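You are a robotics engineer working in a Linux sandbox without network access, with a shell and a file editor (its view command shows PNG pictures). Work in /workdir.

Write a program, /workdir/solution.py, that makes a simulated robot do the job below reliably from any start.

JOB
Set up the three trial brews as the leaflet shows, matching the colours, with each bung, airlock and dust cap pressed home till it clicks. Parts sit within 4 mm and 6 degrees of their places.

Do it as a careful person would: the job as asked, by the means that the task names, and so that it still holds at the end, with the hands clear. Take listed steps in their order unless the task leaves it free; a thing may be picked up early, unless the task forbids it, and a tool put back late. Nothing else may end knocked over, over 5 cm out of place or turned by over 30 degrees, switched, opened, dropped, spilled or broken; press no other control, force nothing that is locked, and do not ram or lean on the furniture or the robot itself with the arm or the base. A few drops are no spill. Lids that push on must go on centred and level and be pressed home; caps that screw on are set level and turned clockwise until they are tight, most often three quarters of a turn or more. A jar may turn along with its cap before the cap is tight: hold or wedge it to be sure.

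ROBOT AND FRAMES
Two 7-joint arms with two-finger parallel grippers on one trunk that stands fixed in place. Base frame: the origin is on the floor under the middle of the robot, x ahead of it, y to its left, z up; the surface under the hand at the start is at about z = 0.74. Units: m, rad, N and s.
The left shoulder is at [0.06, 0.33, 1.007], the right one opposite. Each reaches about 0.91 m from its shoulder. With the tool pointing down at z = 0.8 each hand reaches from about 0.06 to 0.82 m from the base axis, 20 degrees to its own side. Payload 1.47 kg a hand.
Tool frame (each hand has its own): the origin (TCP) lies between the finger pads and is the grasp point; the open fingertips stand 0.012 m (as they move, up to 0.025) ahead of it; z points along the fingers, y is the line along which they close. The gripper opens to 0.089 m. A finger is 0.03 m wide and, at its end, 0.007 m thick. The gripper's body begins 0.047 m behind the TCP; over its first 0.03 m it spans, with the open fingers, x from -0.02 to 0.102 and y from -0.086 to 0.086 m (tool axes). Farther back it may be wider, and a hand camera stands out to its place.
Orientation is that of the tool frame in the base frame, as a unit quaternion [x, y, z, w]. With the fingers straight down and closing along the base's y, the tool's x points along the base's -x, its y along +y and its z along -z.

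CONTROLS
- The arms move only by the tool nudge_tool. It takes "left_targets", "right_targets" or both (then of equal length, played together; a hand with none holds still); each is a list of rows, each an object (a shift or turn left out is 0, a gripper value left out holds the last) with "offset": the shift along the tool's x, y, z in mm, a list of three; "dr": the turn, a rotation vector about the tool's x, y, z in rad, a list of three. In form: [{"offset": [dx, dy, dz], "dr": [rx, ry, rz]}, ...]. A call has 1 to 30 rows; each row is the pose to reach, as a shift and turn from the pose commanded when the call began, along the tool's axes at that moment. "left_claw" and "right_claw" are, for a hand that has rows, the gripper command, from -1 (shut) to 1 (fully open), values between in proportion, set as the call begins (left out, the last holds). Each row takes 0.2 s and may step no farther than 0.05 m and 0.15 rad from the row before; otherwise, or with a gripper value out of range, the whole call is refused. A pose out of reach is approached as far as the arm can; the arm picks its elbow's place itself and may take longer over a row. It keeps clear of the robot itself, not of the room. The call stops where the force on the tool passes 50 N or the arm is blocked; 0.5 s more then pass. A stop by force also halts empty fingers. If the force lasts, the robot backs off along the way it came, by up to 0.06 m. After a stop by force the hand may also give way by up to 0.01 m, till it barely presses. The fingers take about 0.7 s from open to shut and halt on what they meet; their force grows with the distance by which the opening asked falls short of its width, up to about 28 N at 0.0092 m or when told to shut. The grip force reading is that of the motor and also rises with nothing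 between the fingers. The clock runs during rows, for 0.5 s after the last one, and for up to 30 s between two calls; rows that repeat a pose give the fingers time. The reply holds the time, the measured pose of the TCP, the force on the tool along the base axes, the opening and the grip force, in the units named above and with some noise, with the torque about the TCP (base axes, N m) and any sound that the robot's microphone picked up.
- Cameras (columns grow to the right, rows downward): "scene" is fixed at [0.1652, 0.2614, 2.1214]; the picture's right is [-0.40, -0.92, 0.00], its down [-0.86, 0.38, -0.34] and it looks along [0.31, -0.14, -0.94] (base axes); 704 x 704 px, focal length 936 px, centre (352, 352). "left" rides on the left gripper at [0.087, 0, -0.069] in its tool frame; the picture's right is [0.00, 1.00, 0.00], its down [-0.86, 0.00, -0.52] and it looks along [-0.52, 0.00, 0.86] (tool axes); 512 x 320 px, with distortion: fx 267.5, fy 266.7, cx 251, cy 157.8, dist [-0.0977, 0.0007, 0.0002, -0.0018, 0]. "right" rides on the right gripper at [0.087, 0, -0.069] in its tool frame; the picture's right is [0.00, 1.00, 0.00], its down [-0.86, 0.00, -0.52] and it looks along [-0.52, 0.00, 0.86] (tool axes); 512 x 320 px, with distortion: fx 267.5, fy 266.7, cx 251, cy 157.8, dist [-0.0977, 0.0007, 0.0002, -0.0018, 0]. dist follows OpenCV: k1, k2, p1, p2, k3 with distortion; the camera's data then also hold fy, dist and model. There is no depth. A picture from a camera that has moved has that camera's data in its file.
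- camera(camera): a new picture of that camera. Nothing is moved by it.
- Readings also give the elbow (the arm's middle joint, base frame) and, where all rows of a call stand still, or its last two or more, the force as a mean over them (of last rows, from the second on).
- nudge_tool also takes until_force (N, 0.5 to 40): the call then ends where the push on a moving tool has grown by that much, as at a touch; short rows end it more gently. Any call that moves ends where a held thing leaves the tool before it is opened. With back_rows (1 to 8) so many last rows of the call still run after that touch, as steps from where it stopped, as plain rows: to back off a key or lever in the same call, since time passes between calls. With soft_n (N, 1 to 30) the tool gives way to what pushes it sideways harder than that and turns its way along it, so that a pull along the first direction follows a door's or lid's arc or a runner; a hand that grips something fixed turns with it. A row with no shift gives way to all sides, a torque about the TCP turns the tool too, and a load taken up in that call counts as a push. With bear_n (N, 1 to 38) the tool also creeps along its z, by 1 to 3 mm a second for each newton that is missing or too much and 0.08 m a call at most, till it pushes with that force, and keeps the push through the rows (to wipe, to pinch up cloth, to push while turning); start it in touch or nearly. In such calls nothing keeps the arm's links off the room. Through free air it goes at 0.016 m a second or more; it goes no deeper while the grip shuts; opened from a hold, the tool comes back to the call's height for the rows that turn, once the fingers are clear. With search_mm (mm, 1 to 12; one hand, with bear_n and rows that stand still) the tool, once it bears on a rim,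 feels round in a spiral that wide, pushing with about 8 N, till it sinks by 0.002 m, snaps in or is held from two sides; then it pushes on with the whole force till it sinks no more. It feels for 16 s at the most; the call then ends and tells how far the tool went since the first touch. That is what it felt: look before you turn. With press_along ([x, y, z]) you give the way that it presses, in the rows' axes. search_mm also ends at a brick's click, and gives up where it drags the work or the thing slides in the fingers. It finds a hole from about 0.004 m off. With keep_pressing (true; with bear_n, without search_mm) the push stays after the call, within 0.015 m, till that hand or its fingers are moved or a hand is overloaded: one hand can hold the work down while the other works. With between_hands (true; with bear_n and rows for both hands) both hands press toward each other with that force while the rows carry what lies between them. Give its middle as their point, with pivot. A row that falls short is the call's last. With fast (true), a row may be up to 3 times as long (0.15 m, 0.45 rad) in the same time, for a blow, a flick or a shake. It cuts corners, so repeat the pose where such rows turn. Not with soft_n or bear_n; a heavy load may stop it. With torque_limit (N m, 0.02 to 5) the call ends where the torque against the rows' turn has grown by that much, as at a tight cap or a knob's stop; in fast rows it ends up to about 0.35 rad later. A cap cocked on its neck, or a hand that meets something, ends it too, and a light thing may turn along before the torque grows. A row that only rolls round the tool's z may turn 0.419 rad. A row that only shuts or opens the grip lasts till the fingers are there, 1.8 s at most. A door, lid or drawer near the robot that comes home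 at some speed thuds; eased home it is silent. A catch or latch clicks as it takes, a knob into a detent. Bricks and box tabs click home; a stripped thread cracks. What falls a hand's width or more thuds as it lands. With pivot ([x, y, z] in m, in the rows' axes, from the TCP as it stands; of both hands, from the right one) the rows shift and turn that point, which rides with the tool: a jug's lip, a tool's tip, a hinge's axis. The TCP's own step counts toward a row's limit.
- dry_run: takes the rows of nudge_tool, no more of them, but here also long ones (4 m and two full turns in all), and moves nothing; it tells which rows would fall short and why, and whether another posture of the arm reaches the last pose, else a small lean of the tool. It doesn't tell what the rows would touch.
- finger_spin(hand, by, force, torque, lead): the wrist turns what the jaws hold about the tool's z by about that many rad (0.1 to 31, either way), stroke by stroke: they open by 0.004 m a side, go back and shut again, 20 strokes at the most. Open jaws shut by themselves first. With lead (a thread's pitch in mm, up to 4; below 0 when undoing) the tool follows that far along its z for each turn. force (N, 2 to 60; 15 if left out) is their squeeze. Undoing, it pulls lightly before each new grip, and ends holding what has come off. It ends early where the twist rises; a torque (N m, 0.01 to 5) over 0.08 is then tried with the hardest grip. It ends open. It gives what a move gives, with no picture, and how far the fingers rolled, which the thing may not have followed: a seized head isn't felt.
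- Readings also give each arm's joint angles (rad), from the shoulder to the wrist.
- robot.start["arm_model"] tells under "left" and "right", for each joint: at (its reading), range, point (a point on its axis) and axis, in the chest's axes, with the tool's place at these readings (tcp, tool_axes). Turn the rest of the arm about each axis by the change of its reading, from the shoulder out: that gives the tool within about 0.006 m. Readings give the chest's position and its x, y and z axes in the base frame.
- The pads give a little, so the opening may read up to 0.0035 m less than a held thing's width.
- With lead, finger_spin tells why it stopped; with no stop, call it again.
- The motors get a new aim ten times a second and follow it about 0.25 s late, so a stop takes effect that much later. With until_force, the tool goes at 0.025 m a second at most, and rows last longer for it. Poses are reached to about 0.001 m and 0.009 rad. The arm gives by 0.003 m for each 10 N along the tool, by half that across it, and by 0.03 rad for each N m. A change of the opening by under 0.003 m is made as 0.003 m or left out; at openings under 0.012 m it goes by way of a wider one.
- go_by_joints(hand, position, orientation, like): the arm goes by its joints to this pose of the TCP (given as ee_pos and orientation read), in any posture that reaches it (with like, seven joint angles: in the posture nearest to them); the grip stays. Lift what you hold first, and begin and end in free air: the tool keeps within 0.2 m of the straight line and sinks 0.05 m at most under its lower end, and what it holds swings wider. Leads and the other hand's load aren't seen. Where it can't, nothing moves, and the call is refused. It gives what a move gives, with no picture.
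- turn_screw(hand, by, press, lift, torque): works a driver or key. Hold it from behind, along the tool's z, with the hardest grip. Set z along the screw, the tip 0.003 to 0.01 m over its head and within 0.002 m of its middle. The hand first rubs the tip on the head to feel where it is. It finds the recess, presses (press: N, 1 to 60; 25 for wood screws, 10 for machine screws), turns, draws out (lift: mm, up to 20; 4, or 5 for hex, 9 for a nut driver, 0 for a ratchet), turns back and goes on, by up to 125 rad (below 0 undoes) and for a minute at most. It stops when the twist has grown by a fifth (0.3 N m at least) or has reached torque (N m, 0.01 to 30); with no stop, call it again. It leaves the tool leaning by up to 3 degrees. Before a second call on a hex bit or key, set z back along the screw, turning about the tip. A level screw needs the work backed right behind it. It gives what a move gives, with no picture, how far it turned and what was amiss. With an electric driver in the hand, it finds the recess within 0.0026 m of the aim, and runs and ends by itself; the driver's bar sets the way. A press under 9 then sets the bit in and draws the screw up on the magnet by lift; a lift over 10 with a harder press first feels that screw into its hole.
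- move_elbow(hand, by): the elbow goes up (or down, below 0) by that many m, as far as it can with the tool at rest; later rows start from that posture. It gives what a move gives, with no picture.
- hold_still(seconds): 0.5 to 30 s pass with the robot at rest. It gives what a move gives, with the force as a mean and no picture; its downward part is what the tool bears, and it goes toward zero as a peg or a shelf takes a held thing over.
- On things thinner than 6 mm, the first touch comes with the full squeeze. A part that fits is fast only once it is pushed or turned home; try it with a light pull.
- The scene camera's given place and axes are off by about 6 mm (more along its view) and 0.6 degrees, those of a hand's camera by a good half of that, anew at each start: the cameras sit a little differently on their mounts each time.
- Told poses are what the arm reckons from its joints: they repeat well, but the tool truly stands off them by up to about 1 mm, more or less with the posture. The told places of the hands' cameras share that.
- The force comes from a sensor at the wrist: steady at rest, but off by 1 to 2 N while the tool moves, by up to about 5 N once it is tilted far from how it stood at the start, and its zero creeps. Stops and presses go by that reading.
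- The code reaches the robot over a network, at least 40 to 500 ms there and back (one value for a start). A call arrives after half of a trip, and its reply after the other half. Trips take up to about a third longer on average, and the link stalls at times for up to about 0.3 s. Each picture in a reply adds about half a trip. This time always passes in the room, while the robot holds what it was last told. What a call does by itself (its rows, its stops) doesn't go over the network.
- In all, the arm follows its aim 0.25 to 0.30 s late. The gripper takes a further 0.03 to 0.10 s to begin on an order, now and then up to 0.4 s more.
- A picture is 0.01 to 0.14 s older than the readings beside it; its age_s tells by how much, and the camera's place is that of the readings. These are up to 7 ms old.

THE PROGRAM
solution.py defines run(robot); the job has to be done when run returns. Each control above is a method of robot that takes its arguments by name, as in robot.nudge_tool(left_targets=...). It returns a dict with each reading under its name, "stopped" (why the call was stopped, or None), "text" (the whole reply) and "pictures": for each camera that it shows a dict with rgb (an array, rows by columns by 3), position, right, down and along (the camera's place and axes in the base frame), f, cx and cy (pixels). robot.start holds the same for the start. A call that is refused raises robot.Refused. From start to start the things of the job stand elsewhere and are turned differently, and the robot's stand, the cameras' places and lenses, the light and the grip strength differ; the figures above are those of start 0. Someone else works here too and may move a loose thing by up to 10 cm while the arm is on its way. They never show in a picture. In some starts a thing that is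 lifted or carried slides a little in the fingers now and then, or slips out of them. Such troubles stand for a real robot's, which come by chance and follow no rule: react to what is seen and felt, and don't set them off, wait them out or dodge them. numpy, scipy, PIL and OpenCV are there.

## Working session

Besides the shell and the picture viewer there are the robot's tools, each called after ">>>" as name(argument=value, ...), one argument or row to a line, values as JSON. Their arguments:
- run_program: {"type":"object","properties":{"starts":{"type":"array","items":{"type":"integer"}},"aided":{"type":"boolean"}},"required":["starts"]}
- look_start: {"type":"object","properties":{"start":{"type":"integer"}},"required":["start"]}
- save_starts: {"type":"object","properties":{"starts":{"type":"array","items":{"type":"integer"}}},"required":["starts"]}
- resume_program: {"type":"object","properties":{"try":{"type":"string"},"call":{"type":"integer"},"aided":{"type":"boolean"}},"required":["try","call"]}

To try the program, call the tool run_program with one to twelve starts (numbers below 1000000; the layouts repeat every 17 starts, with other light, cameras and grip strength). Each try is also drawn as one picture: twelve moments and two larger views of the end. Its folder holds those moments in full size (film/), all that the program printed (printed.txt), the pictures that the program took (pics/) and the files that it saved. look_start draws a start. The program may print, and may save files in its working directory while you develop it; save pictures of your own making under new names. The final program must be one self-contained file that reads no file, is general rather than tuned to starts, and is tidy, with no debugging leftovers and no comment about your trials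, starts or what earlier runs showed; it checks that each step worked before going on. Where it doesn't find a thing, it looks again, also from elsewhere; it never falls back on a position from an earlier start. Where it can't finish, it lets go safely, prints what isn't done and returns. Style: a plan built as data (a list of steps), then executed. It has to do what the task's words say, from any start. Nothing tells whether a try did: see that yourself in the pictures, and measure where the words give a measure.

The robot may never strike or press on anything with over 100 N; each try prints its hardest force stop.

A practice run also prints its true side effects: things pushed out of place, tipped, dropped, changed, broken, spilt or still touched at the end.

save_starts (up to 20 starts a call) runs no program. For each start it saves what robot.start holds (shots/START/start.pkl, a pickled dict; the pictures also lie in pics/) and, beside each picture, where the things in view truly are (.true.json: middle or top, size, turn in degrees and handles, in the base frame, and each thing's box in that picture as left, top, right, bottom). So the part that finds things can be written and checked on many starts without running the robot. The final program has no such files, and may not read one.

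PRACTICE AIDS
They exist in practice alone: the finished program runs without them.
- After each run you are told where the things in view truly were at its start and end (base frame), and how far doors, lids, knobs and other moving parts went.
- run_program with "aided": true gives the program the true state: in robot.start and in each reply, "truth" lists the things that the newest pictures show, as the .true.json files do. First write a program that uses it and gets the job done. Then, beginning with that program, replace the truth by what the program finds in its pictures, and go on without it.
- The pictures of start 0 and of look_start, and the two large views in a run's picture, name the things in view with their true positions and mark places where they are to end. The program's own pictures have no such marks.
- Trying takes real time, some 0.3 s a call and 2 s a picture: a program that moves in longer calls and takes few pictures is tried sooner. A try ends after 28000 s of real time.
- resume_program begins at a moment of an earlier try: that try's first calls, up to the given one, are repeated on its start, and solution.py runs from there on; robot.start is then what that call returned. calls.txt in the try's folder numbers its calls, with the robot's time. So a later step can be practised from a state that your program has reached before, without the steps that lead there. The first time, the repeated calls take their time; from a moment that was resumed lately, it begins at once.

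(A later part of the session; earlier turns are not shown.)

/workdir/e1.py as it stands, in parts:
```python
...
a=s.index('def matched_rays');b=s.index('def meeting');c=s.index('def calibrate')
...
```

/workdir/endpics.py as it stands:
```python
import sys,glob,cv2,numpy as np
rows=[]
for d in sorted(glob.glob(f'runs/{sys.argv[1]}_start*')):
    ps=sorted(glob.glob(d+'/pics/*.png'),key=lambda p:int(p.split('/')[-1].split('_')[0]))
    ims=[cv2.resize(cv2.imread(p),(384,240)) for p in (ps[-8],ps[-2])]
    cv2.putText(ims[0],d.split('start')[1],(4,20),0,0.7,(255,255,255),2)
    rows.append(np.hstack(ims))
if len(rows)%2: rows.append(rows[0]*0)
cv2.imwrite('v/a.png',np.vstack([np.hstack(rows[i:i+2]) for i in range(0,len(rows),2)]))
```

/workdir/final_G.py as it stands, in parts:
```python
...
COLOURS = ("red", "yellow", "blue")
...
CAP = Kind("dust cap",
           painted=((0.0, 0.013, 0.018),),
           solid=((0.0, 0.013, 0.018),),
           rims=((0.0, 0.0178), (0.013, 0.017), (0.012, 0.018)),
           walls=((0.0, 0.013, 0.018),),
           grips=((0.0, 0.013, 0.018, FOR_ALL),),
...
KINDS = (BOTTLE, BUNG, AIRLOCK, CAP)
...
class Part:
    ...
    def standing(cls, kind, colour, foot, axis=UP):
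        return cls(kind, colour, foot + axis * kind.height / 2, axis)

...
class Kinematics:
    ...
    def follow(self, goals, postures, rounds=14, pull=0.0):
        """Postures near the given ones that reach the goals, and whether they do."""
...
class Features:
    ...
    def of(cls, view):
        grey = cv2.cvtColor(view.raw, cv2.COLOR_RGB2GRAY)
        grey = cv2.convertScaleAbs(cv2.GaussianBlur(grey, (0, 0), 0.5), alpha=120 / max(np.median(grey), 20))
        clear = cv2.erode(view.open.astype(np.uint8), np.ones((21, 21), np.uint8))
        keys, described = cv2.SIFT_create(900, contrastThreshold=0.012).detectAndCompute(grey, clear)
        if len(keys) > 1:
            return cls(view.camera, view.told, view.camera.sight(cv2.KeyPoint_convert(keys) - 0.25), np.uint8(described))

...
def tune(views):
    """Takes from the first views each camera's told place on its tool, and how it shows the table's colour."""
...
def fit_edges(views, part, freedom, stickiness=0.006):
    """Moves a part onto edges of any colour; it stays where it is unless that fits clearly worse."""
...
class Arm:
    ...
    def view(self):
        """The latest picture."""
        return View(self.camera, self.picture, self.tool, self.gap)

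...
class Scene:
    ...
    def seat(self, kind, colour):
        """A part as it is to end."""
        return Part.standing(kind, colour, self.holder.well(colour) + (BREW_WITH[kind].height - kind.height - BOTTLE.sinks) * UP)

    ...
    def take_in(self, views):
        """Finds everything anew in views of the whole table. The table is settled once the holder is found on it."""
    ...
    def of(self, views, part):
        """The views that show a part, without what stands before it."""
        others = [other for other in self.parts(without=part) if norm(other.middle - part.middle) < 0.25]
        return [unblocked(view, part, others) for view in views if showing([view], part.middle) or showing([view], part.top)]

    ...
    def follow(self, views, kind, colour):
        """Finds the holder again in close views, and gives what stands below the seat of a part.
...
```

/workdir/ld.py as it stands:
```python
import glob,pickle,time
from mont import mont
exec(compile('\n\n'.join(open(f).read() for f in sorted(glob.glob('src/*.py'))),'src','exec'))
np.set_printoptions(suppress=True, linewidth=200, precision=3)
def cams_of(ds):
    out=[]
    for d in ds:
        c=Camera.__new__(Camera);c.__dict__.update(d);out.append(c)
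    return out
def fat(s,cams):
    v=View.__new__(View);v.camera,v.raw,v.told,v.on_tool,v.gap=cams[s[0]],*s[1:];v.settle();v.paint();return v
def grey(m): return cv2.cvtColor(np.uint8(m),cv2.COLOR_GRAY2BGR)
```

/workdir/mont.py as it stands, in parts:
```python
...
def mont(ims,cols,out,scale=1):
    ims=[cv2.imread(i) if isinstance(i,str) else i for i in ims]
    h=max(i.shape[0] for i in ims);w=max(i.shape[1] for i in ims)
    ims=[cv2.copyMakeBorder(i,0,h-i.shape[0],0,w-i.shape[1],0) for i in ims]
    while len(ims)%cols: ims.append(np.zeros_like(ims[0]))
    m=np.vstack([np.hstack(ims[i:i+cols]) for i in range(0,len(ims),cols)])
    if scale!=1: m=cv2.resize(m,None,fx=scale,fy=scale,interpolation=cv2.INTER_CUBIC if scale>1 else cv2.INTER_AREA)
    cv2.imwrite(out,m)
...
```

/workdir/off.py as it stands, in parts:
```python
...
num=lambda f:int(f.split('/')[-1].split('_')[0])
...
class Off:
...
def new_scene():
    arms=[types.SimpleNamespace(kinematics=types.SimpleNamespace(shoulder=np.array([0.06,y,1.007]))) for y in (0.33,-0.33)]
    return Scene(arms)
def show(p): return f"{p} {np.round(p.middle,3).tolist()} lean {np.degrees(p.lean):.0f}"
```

```bash
cd /workdir && cmp solution.py final_G.py && echo "solution is final_G" && python3 endpics.py 069 && for d in runs/069_start*; do echo "== $d"; cat $d/printed.txt | head -4; done
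```

```text
solution is final_G
== runs/069_start240
Setback in trying to seat the yellow airlock: the yellow airlock slipped out of the fingers
== runs/069_start241
Setback in trying to seat the red dust cap: the red dust cap slipped out of the fingers
Setback in trying to seat the red dust cap: there is no way to reach the red dust cap
Setback in trying to seat the red dust cap: there is no way to reach the red dust cap
Setback in trying to seat the red dust cap: there is no way to reach the red dust cap
== runs/069_start242
== runs/069_start243
Setback in trying to seat the yellow dust cap: the yellow dust cap is no longer where it was
The yellow dust cap is not where it was last seen
== runs/069_start244
Setback in trying to seat the blue bottle: there is no way to look at the blue bottle
== runs/069_start245
== runs/069_start246
== runs/069_start247
== runs/069_start248
Setback in trying to seat the yellow dust cap: the yellow dust cap is no longer where it was
The yellow dust cap is not where it was last seen
== runs/069_start249
== runs/069_start250
The blue airlock is not where it was last seen
== runs/069_start251
Setback in trying to seat the yellow bottle: the yellow bottle slipped out of the fingers
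```

View /workdir/v/a.png

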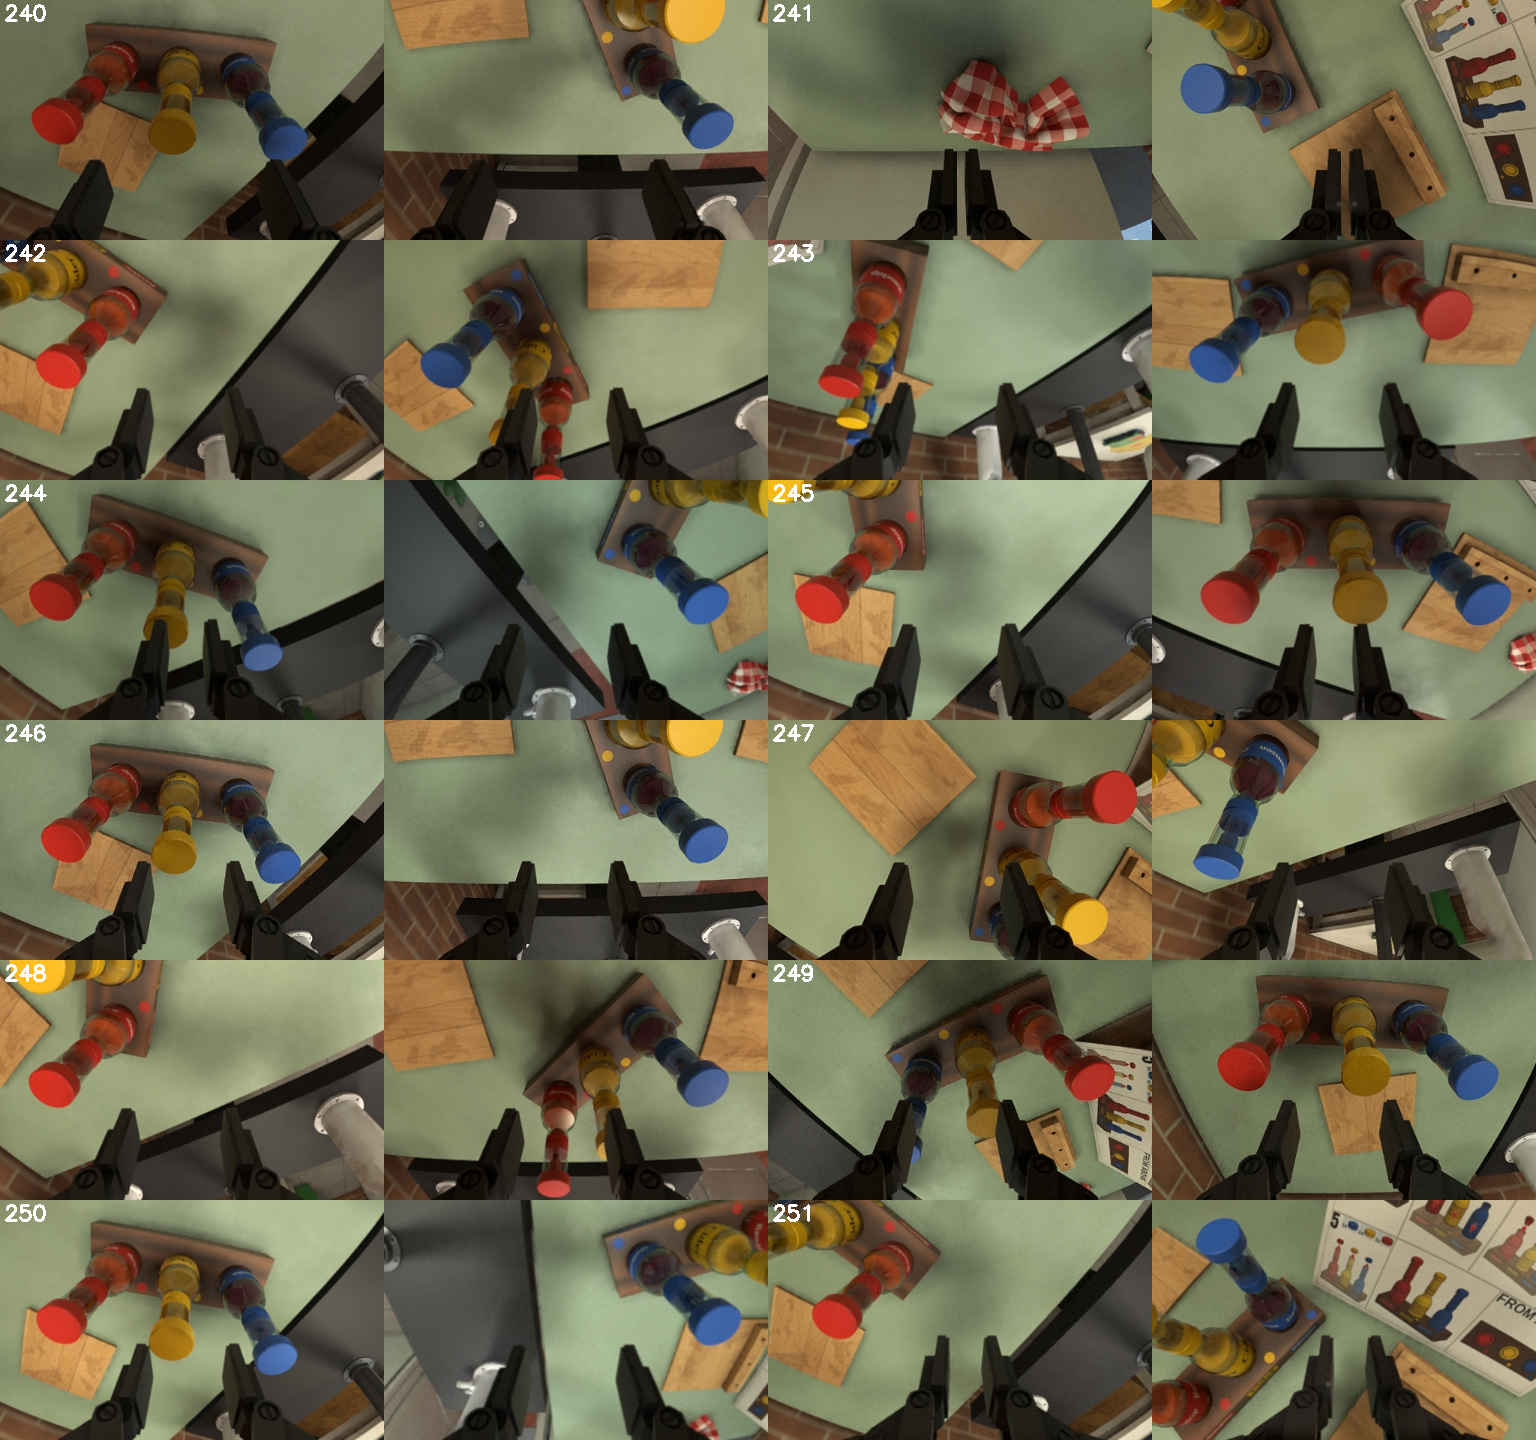

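View /workdir/runs/069_start241/film.png

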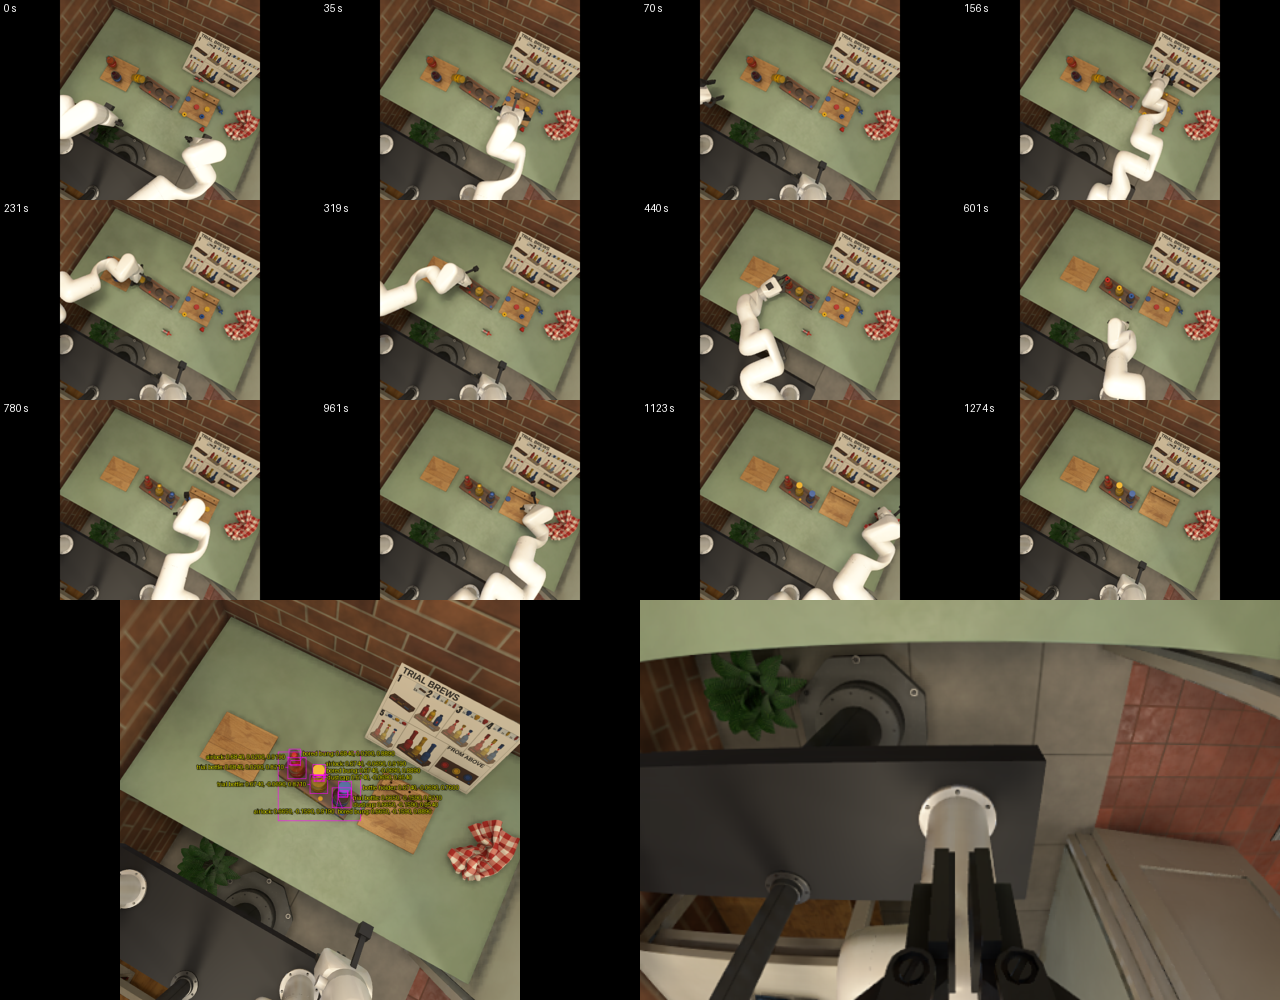

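View /workdir/runs/069_start243/film.png

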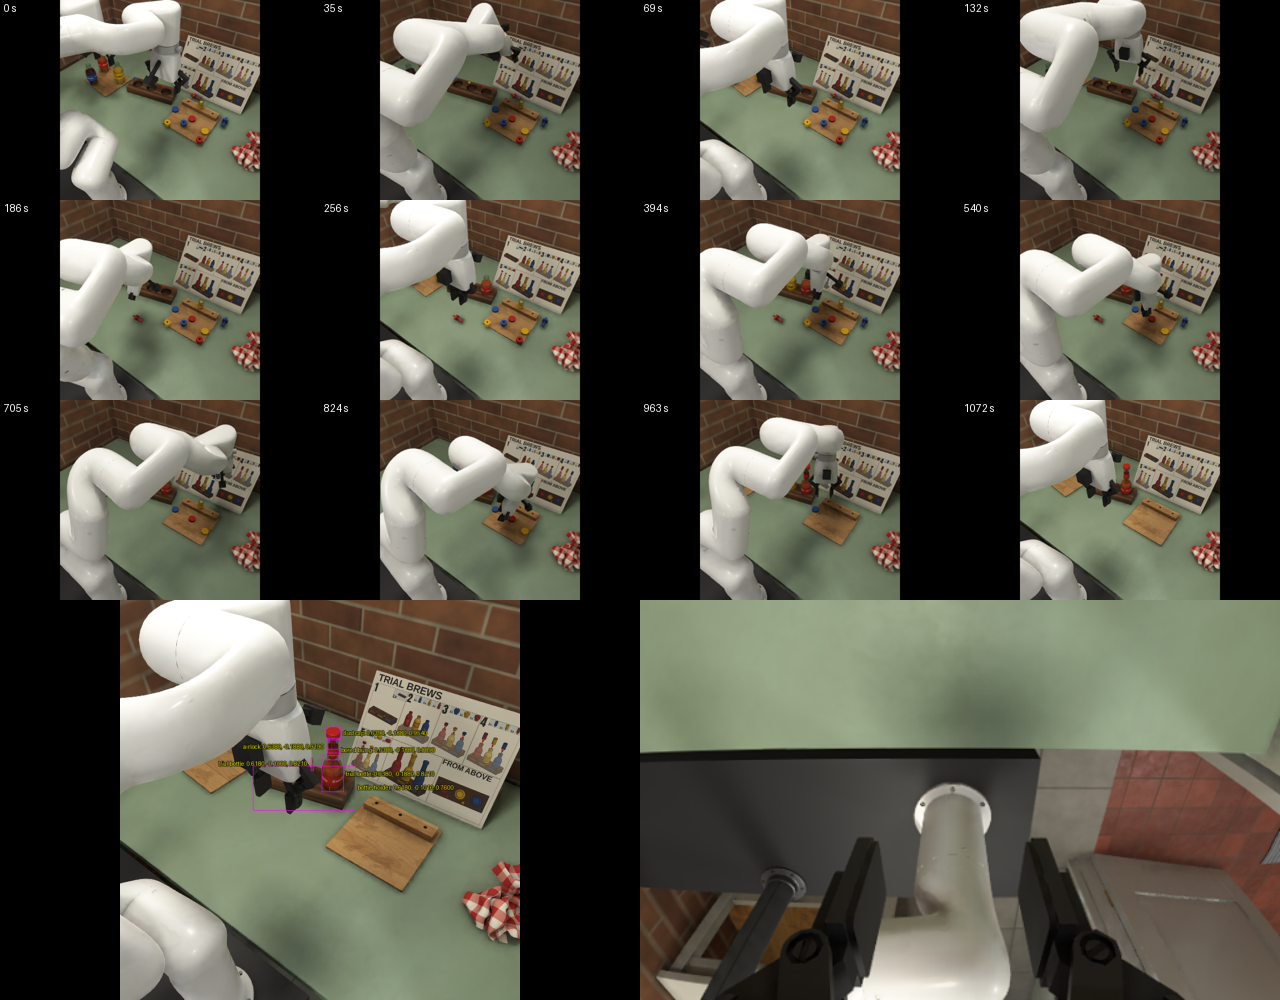

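```bash
cd /workdir && cat > q48.py <<'E'
from off import *
o=Off('069_start243');tune(o.first)
sc=new_scene();sc.search=lambda *a,**k:None;sc.take_in(o.first)
sc.placed={c:list(KINDS) for c in COLOURS}
last=o.files[-9:]
for i,colour in enumerate(COLOURS):
    views=[o.view(f,0.055) for f in last[3*i:3*i+3]]
    below=sc.follow(views,CAP,colour)
    part=Part.standing(CAP,colour,below.top-0.7*CAP.sinks*below.axis,below.axis)
    fit=fit_edges(sc.of(views,part),part,np.diag([0.0015,0.0015,0.004,0.08,0.08,0.08])[:5])
    print(show(fit),'off its seat mm',np.round(1000*(fit.middle-sc.seat(CAP,colour).middle),1))
fs=[f for f in sorted(glob.glob('runs/069_start250/pics/*.png'),key=num) if 'right' in f]
ims=[]
for f in fs[1:37]:
    im=cv2.resize(cv2.imread(f),(256,160));cv2.putText(im,str(num(f)),(3,16),0,0.55,(255,255,255),2);ims.append(im)
mont(ims,6,'v/a.png',1)
E
timeout 200 python3 q48.py; cmp solution.py final_G.py && echo unchanged
```

```text
red dust cap [0.639, -0.188, 0.955] lean 0 off its seat mm [0.7 1.2 0. ]
yellow dust cap [0.618, -0.101, 0.954] lean 1 off its seat mm [ 0.   0.4 -0.5]
blue dust cap [0.599, -0.013, 0.955] lean 1 off its seat mm [0.4 0.4 0. ]
unchanged
```

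View /workdir/v/a.png

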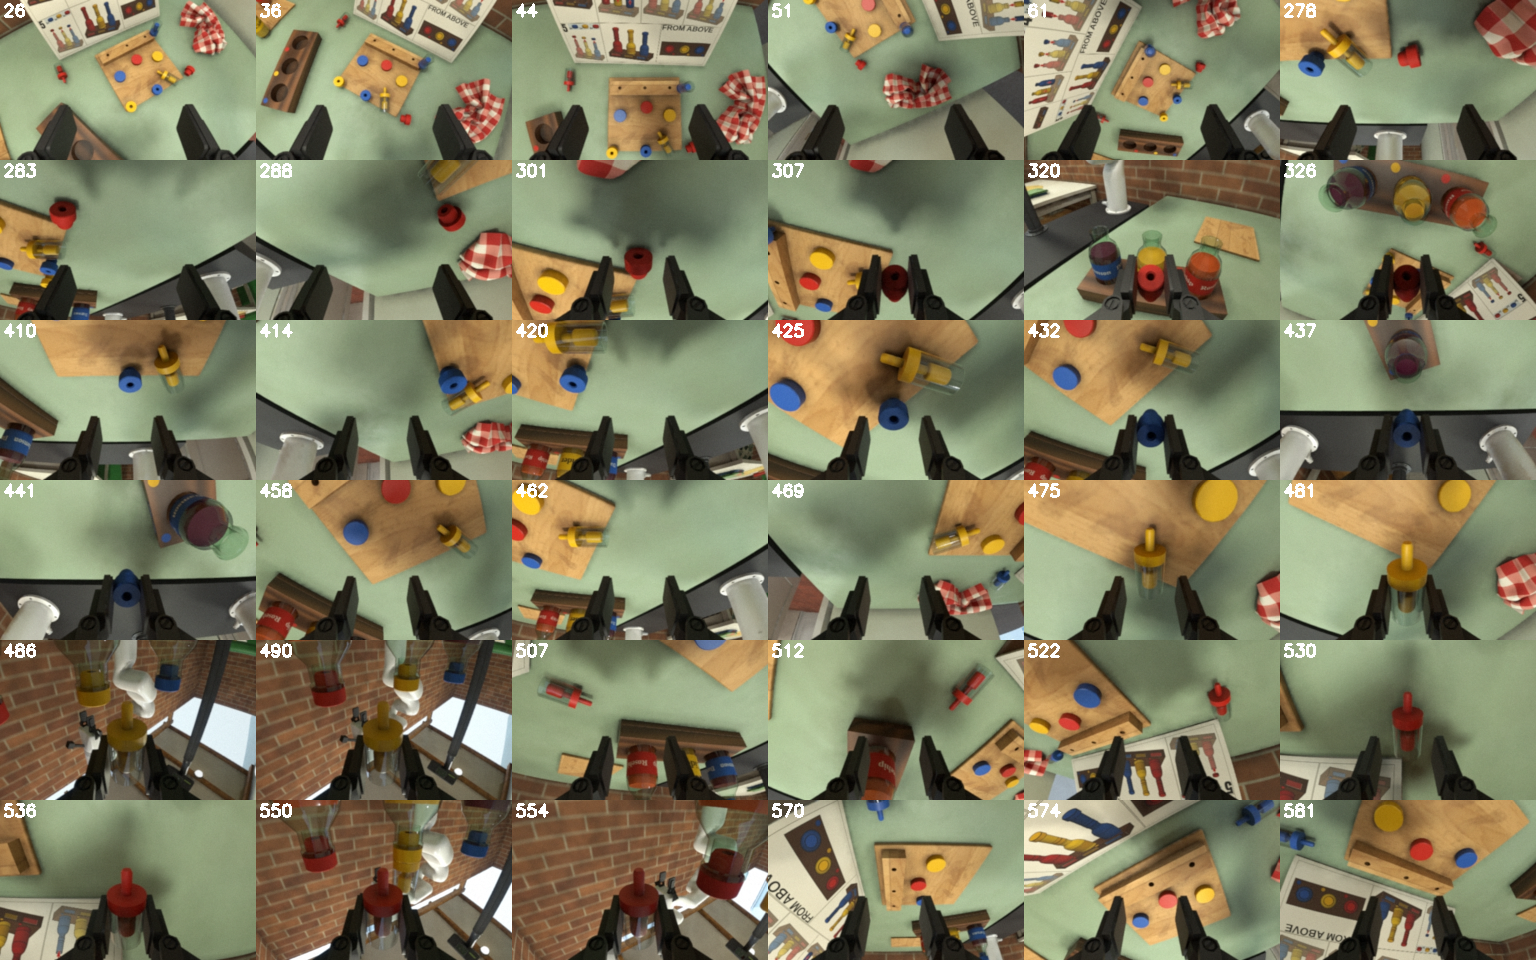

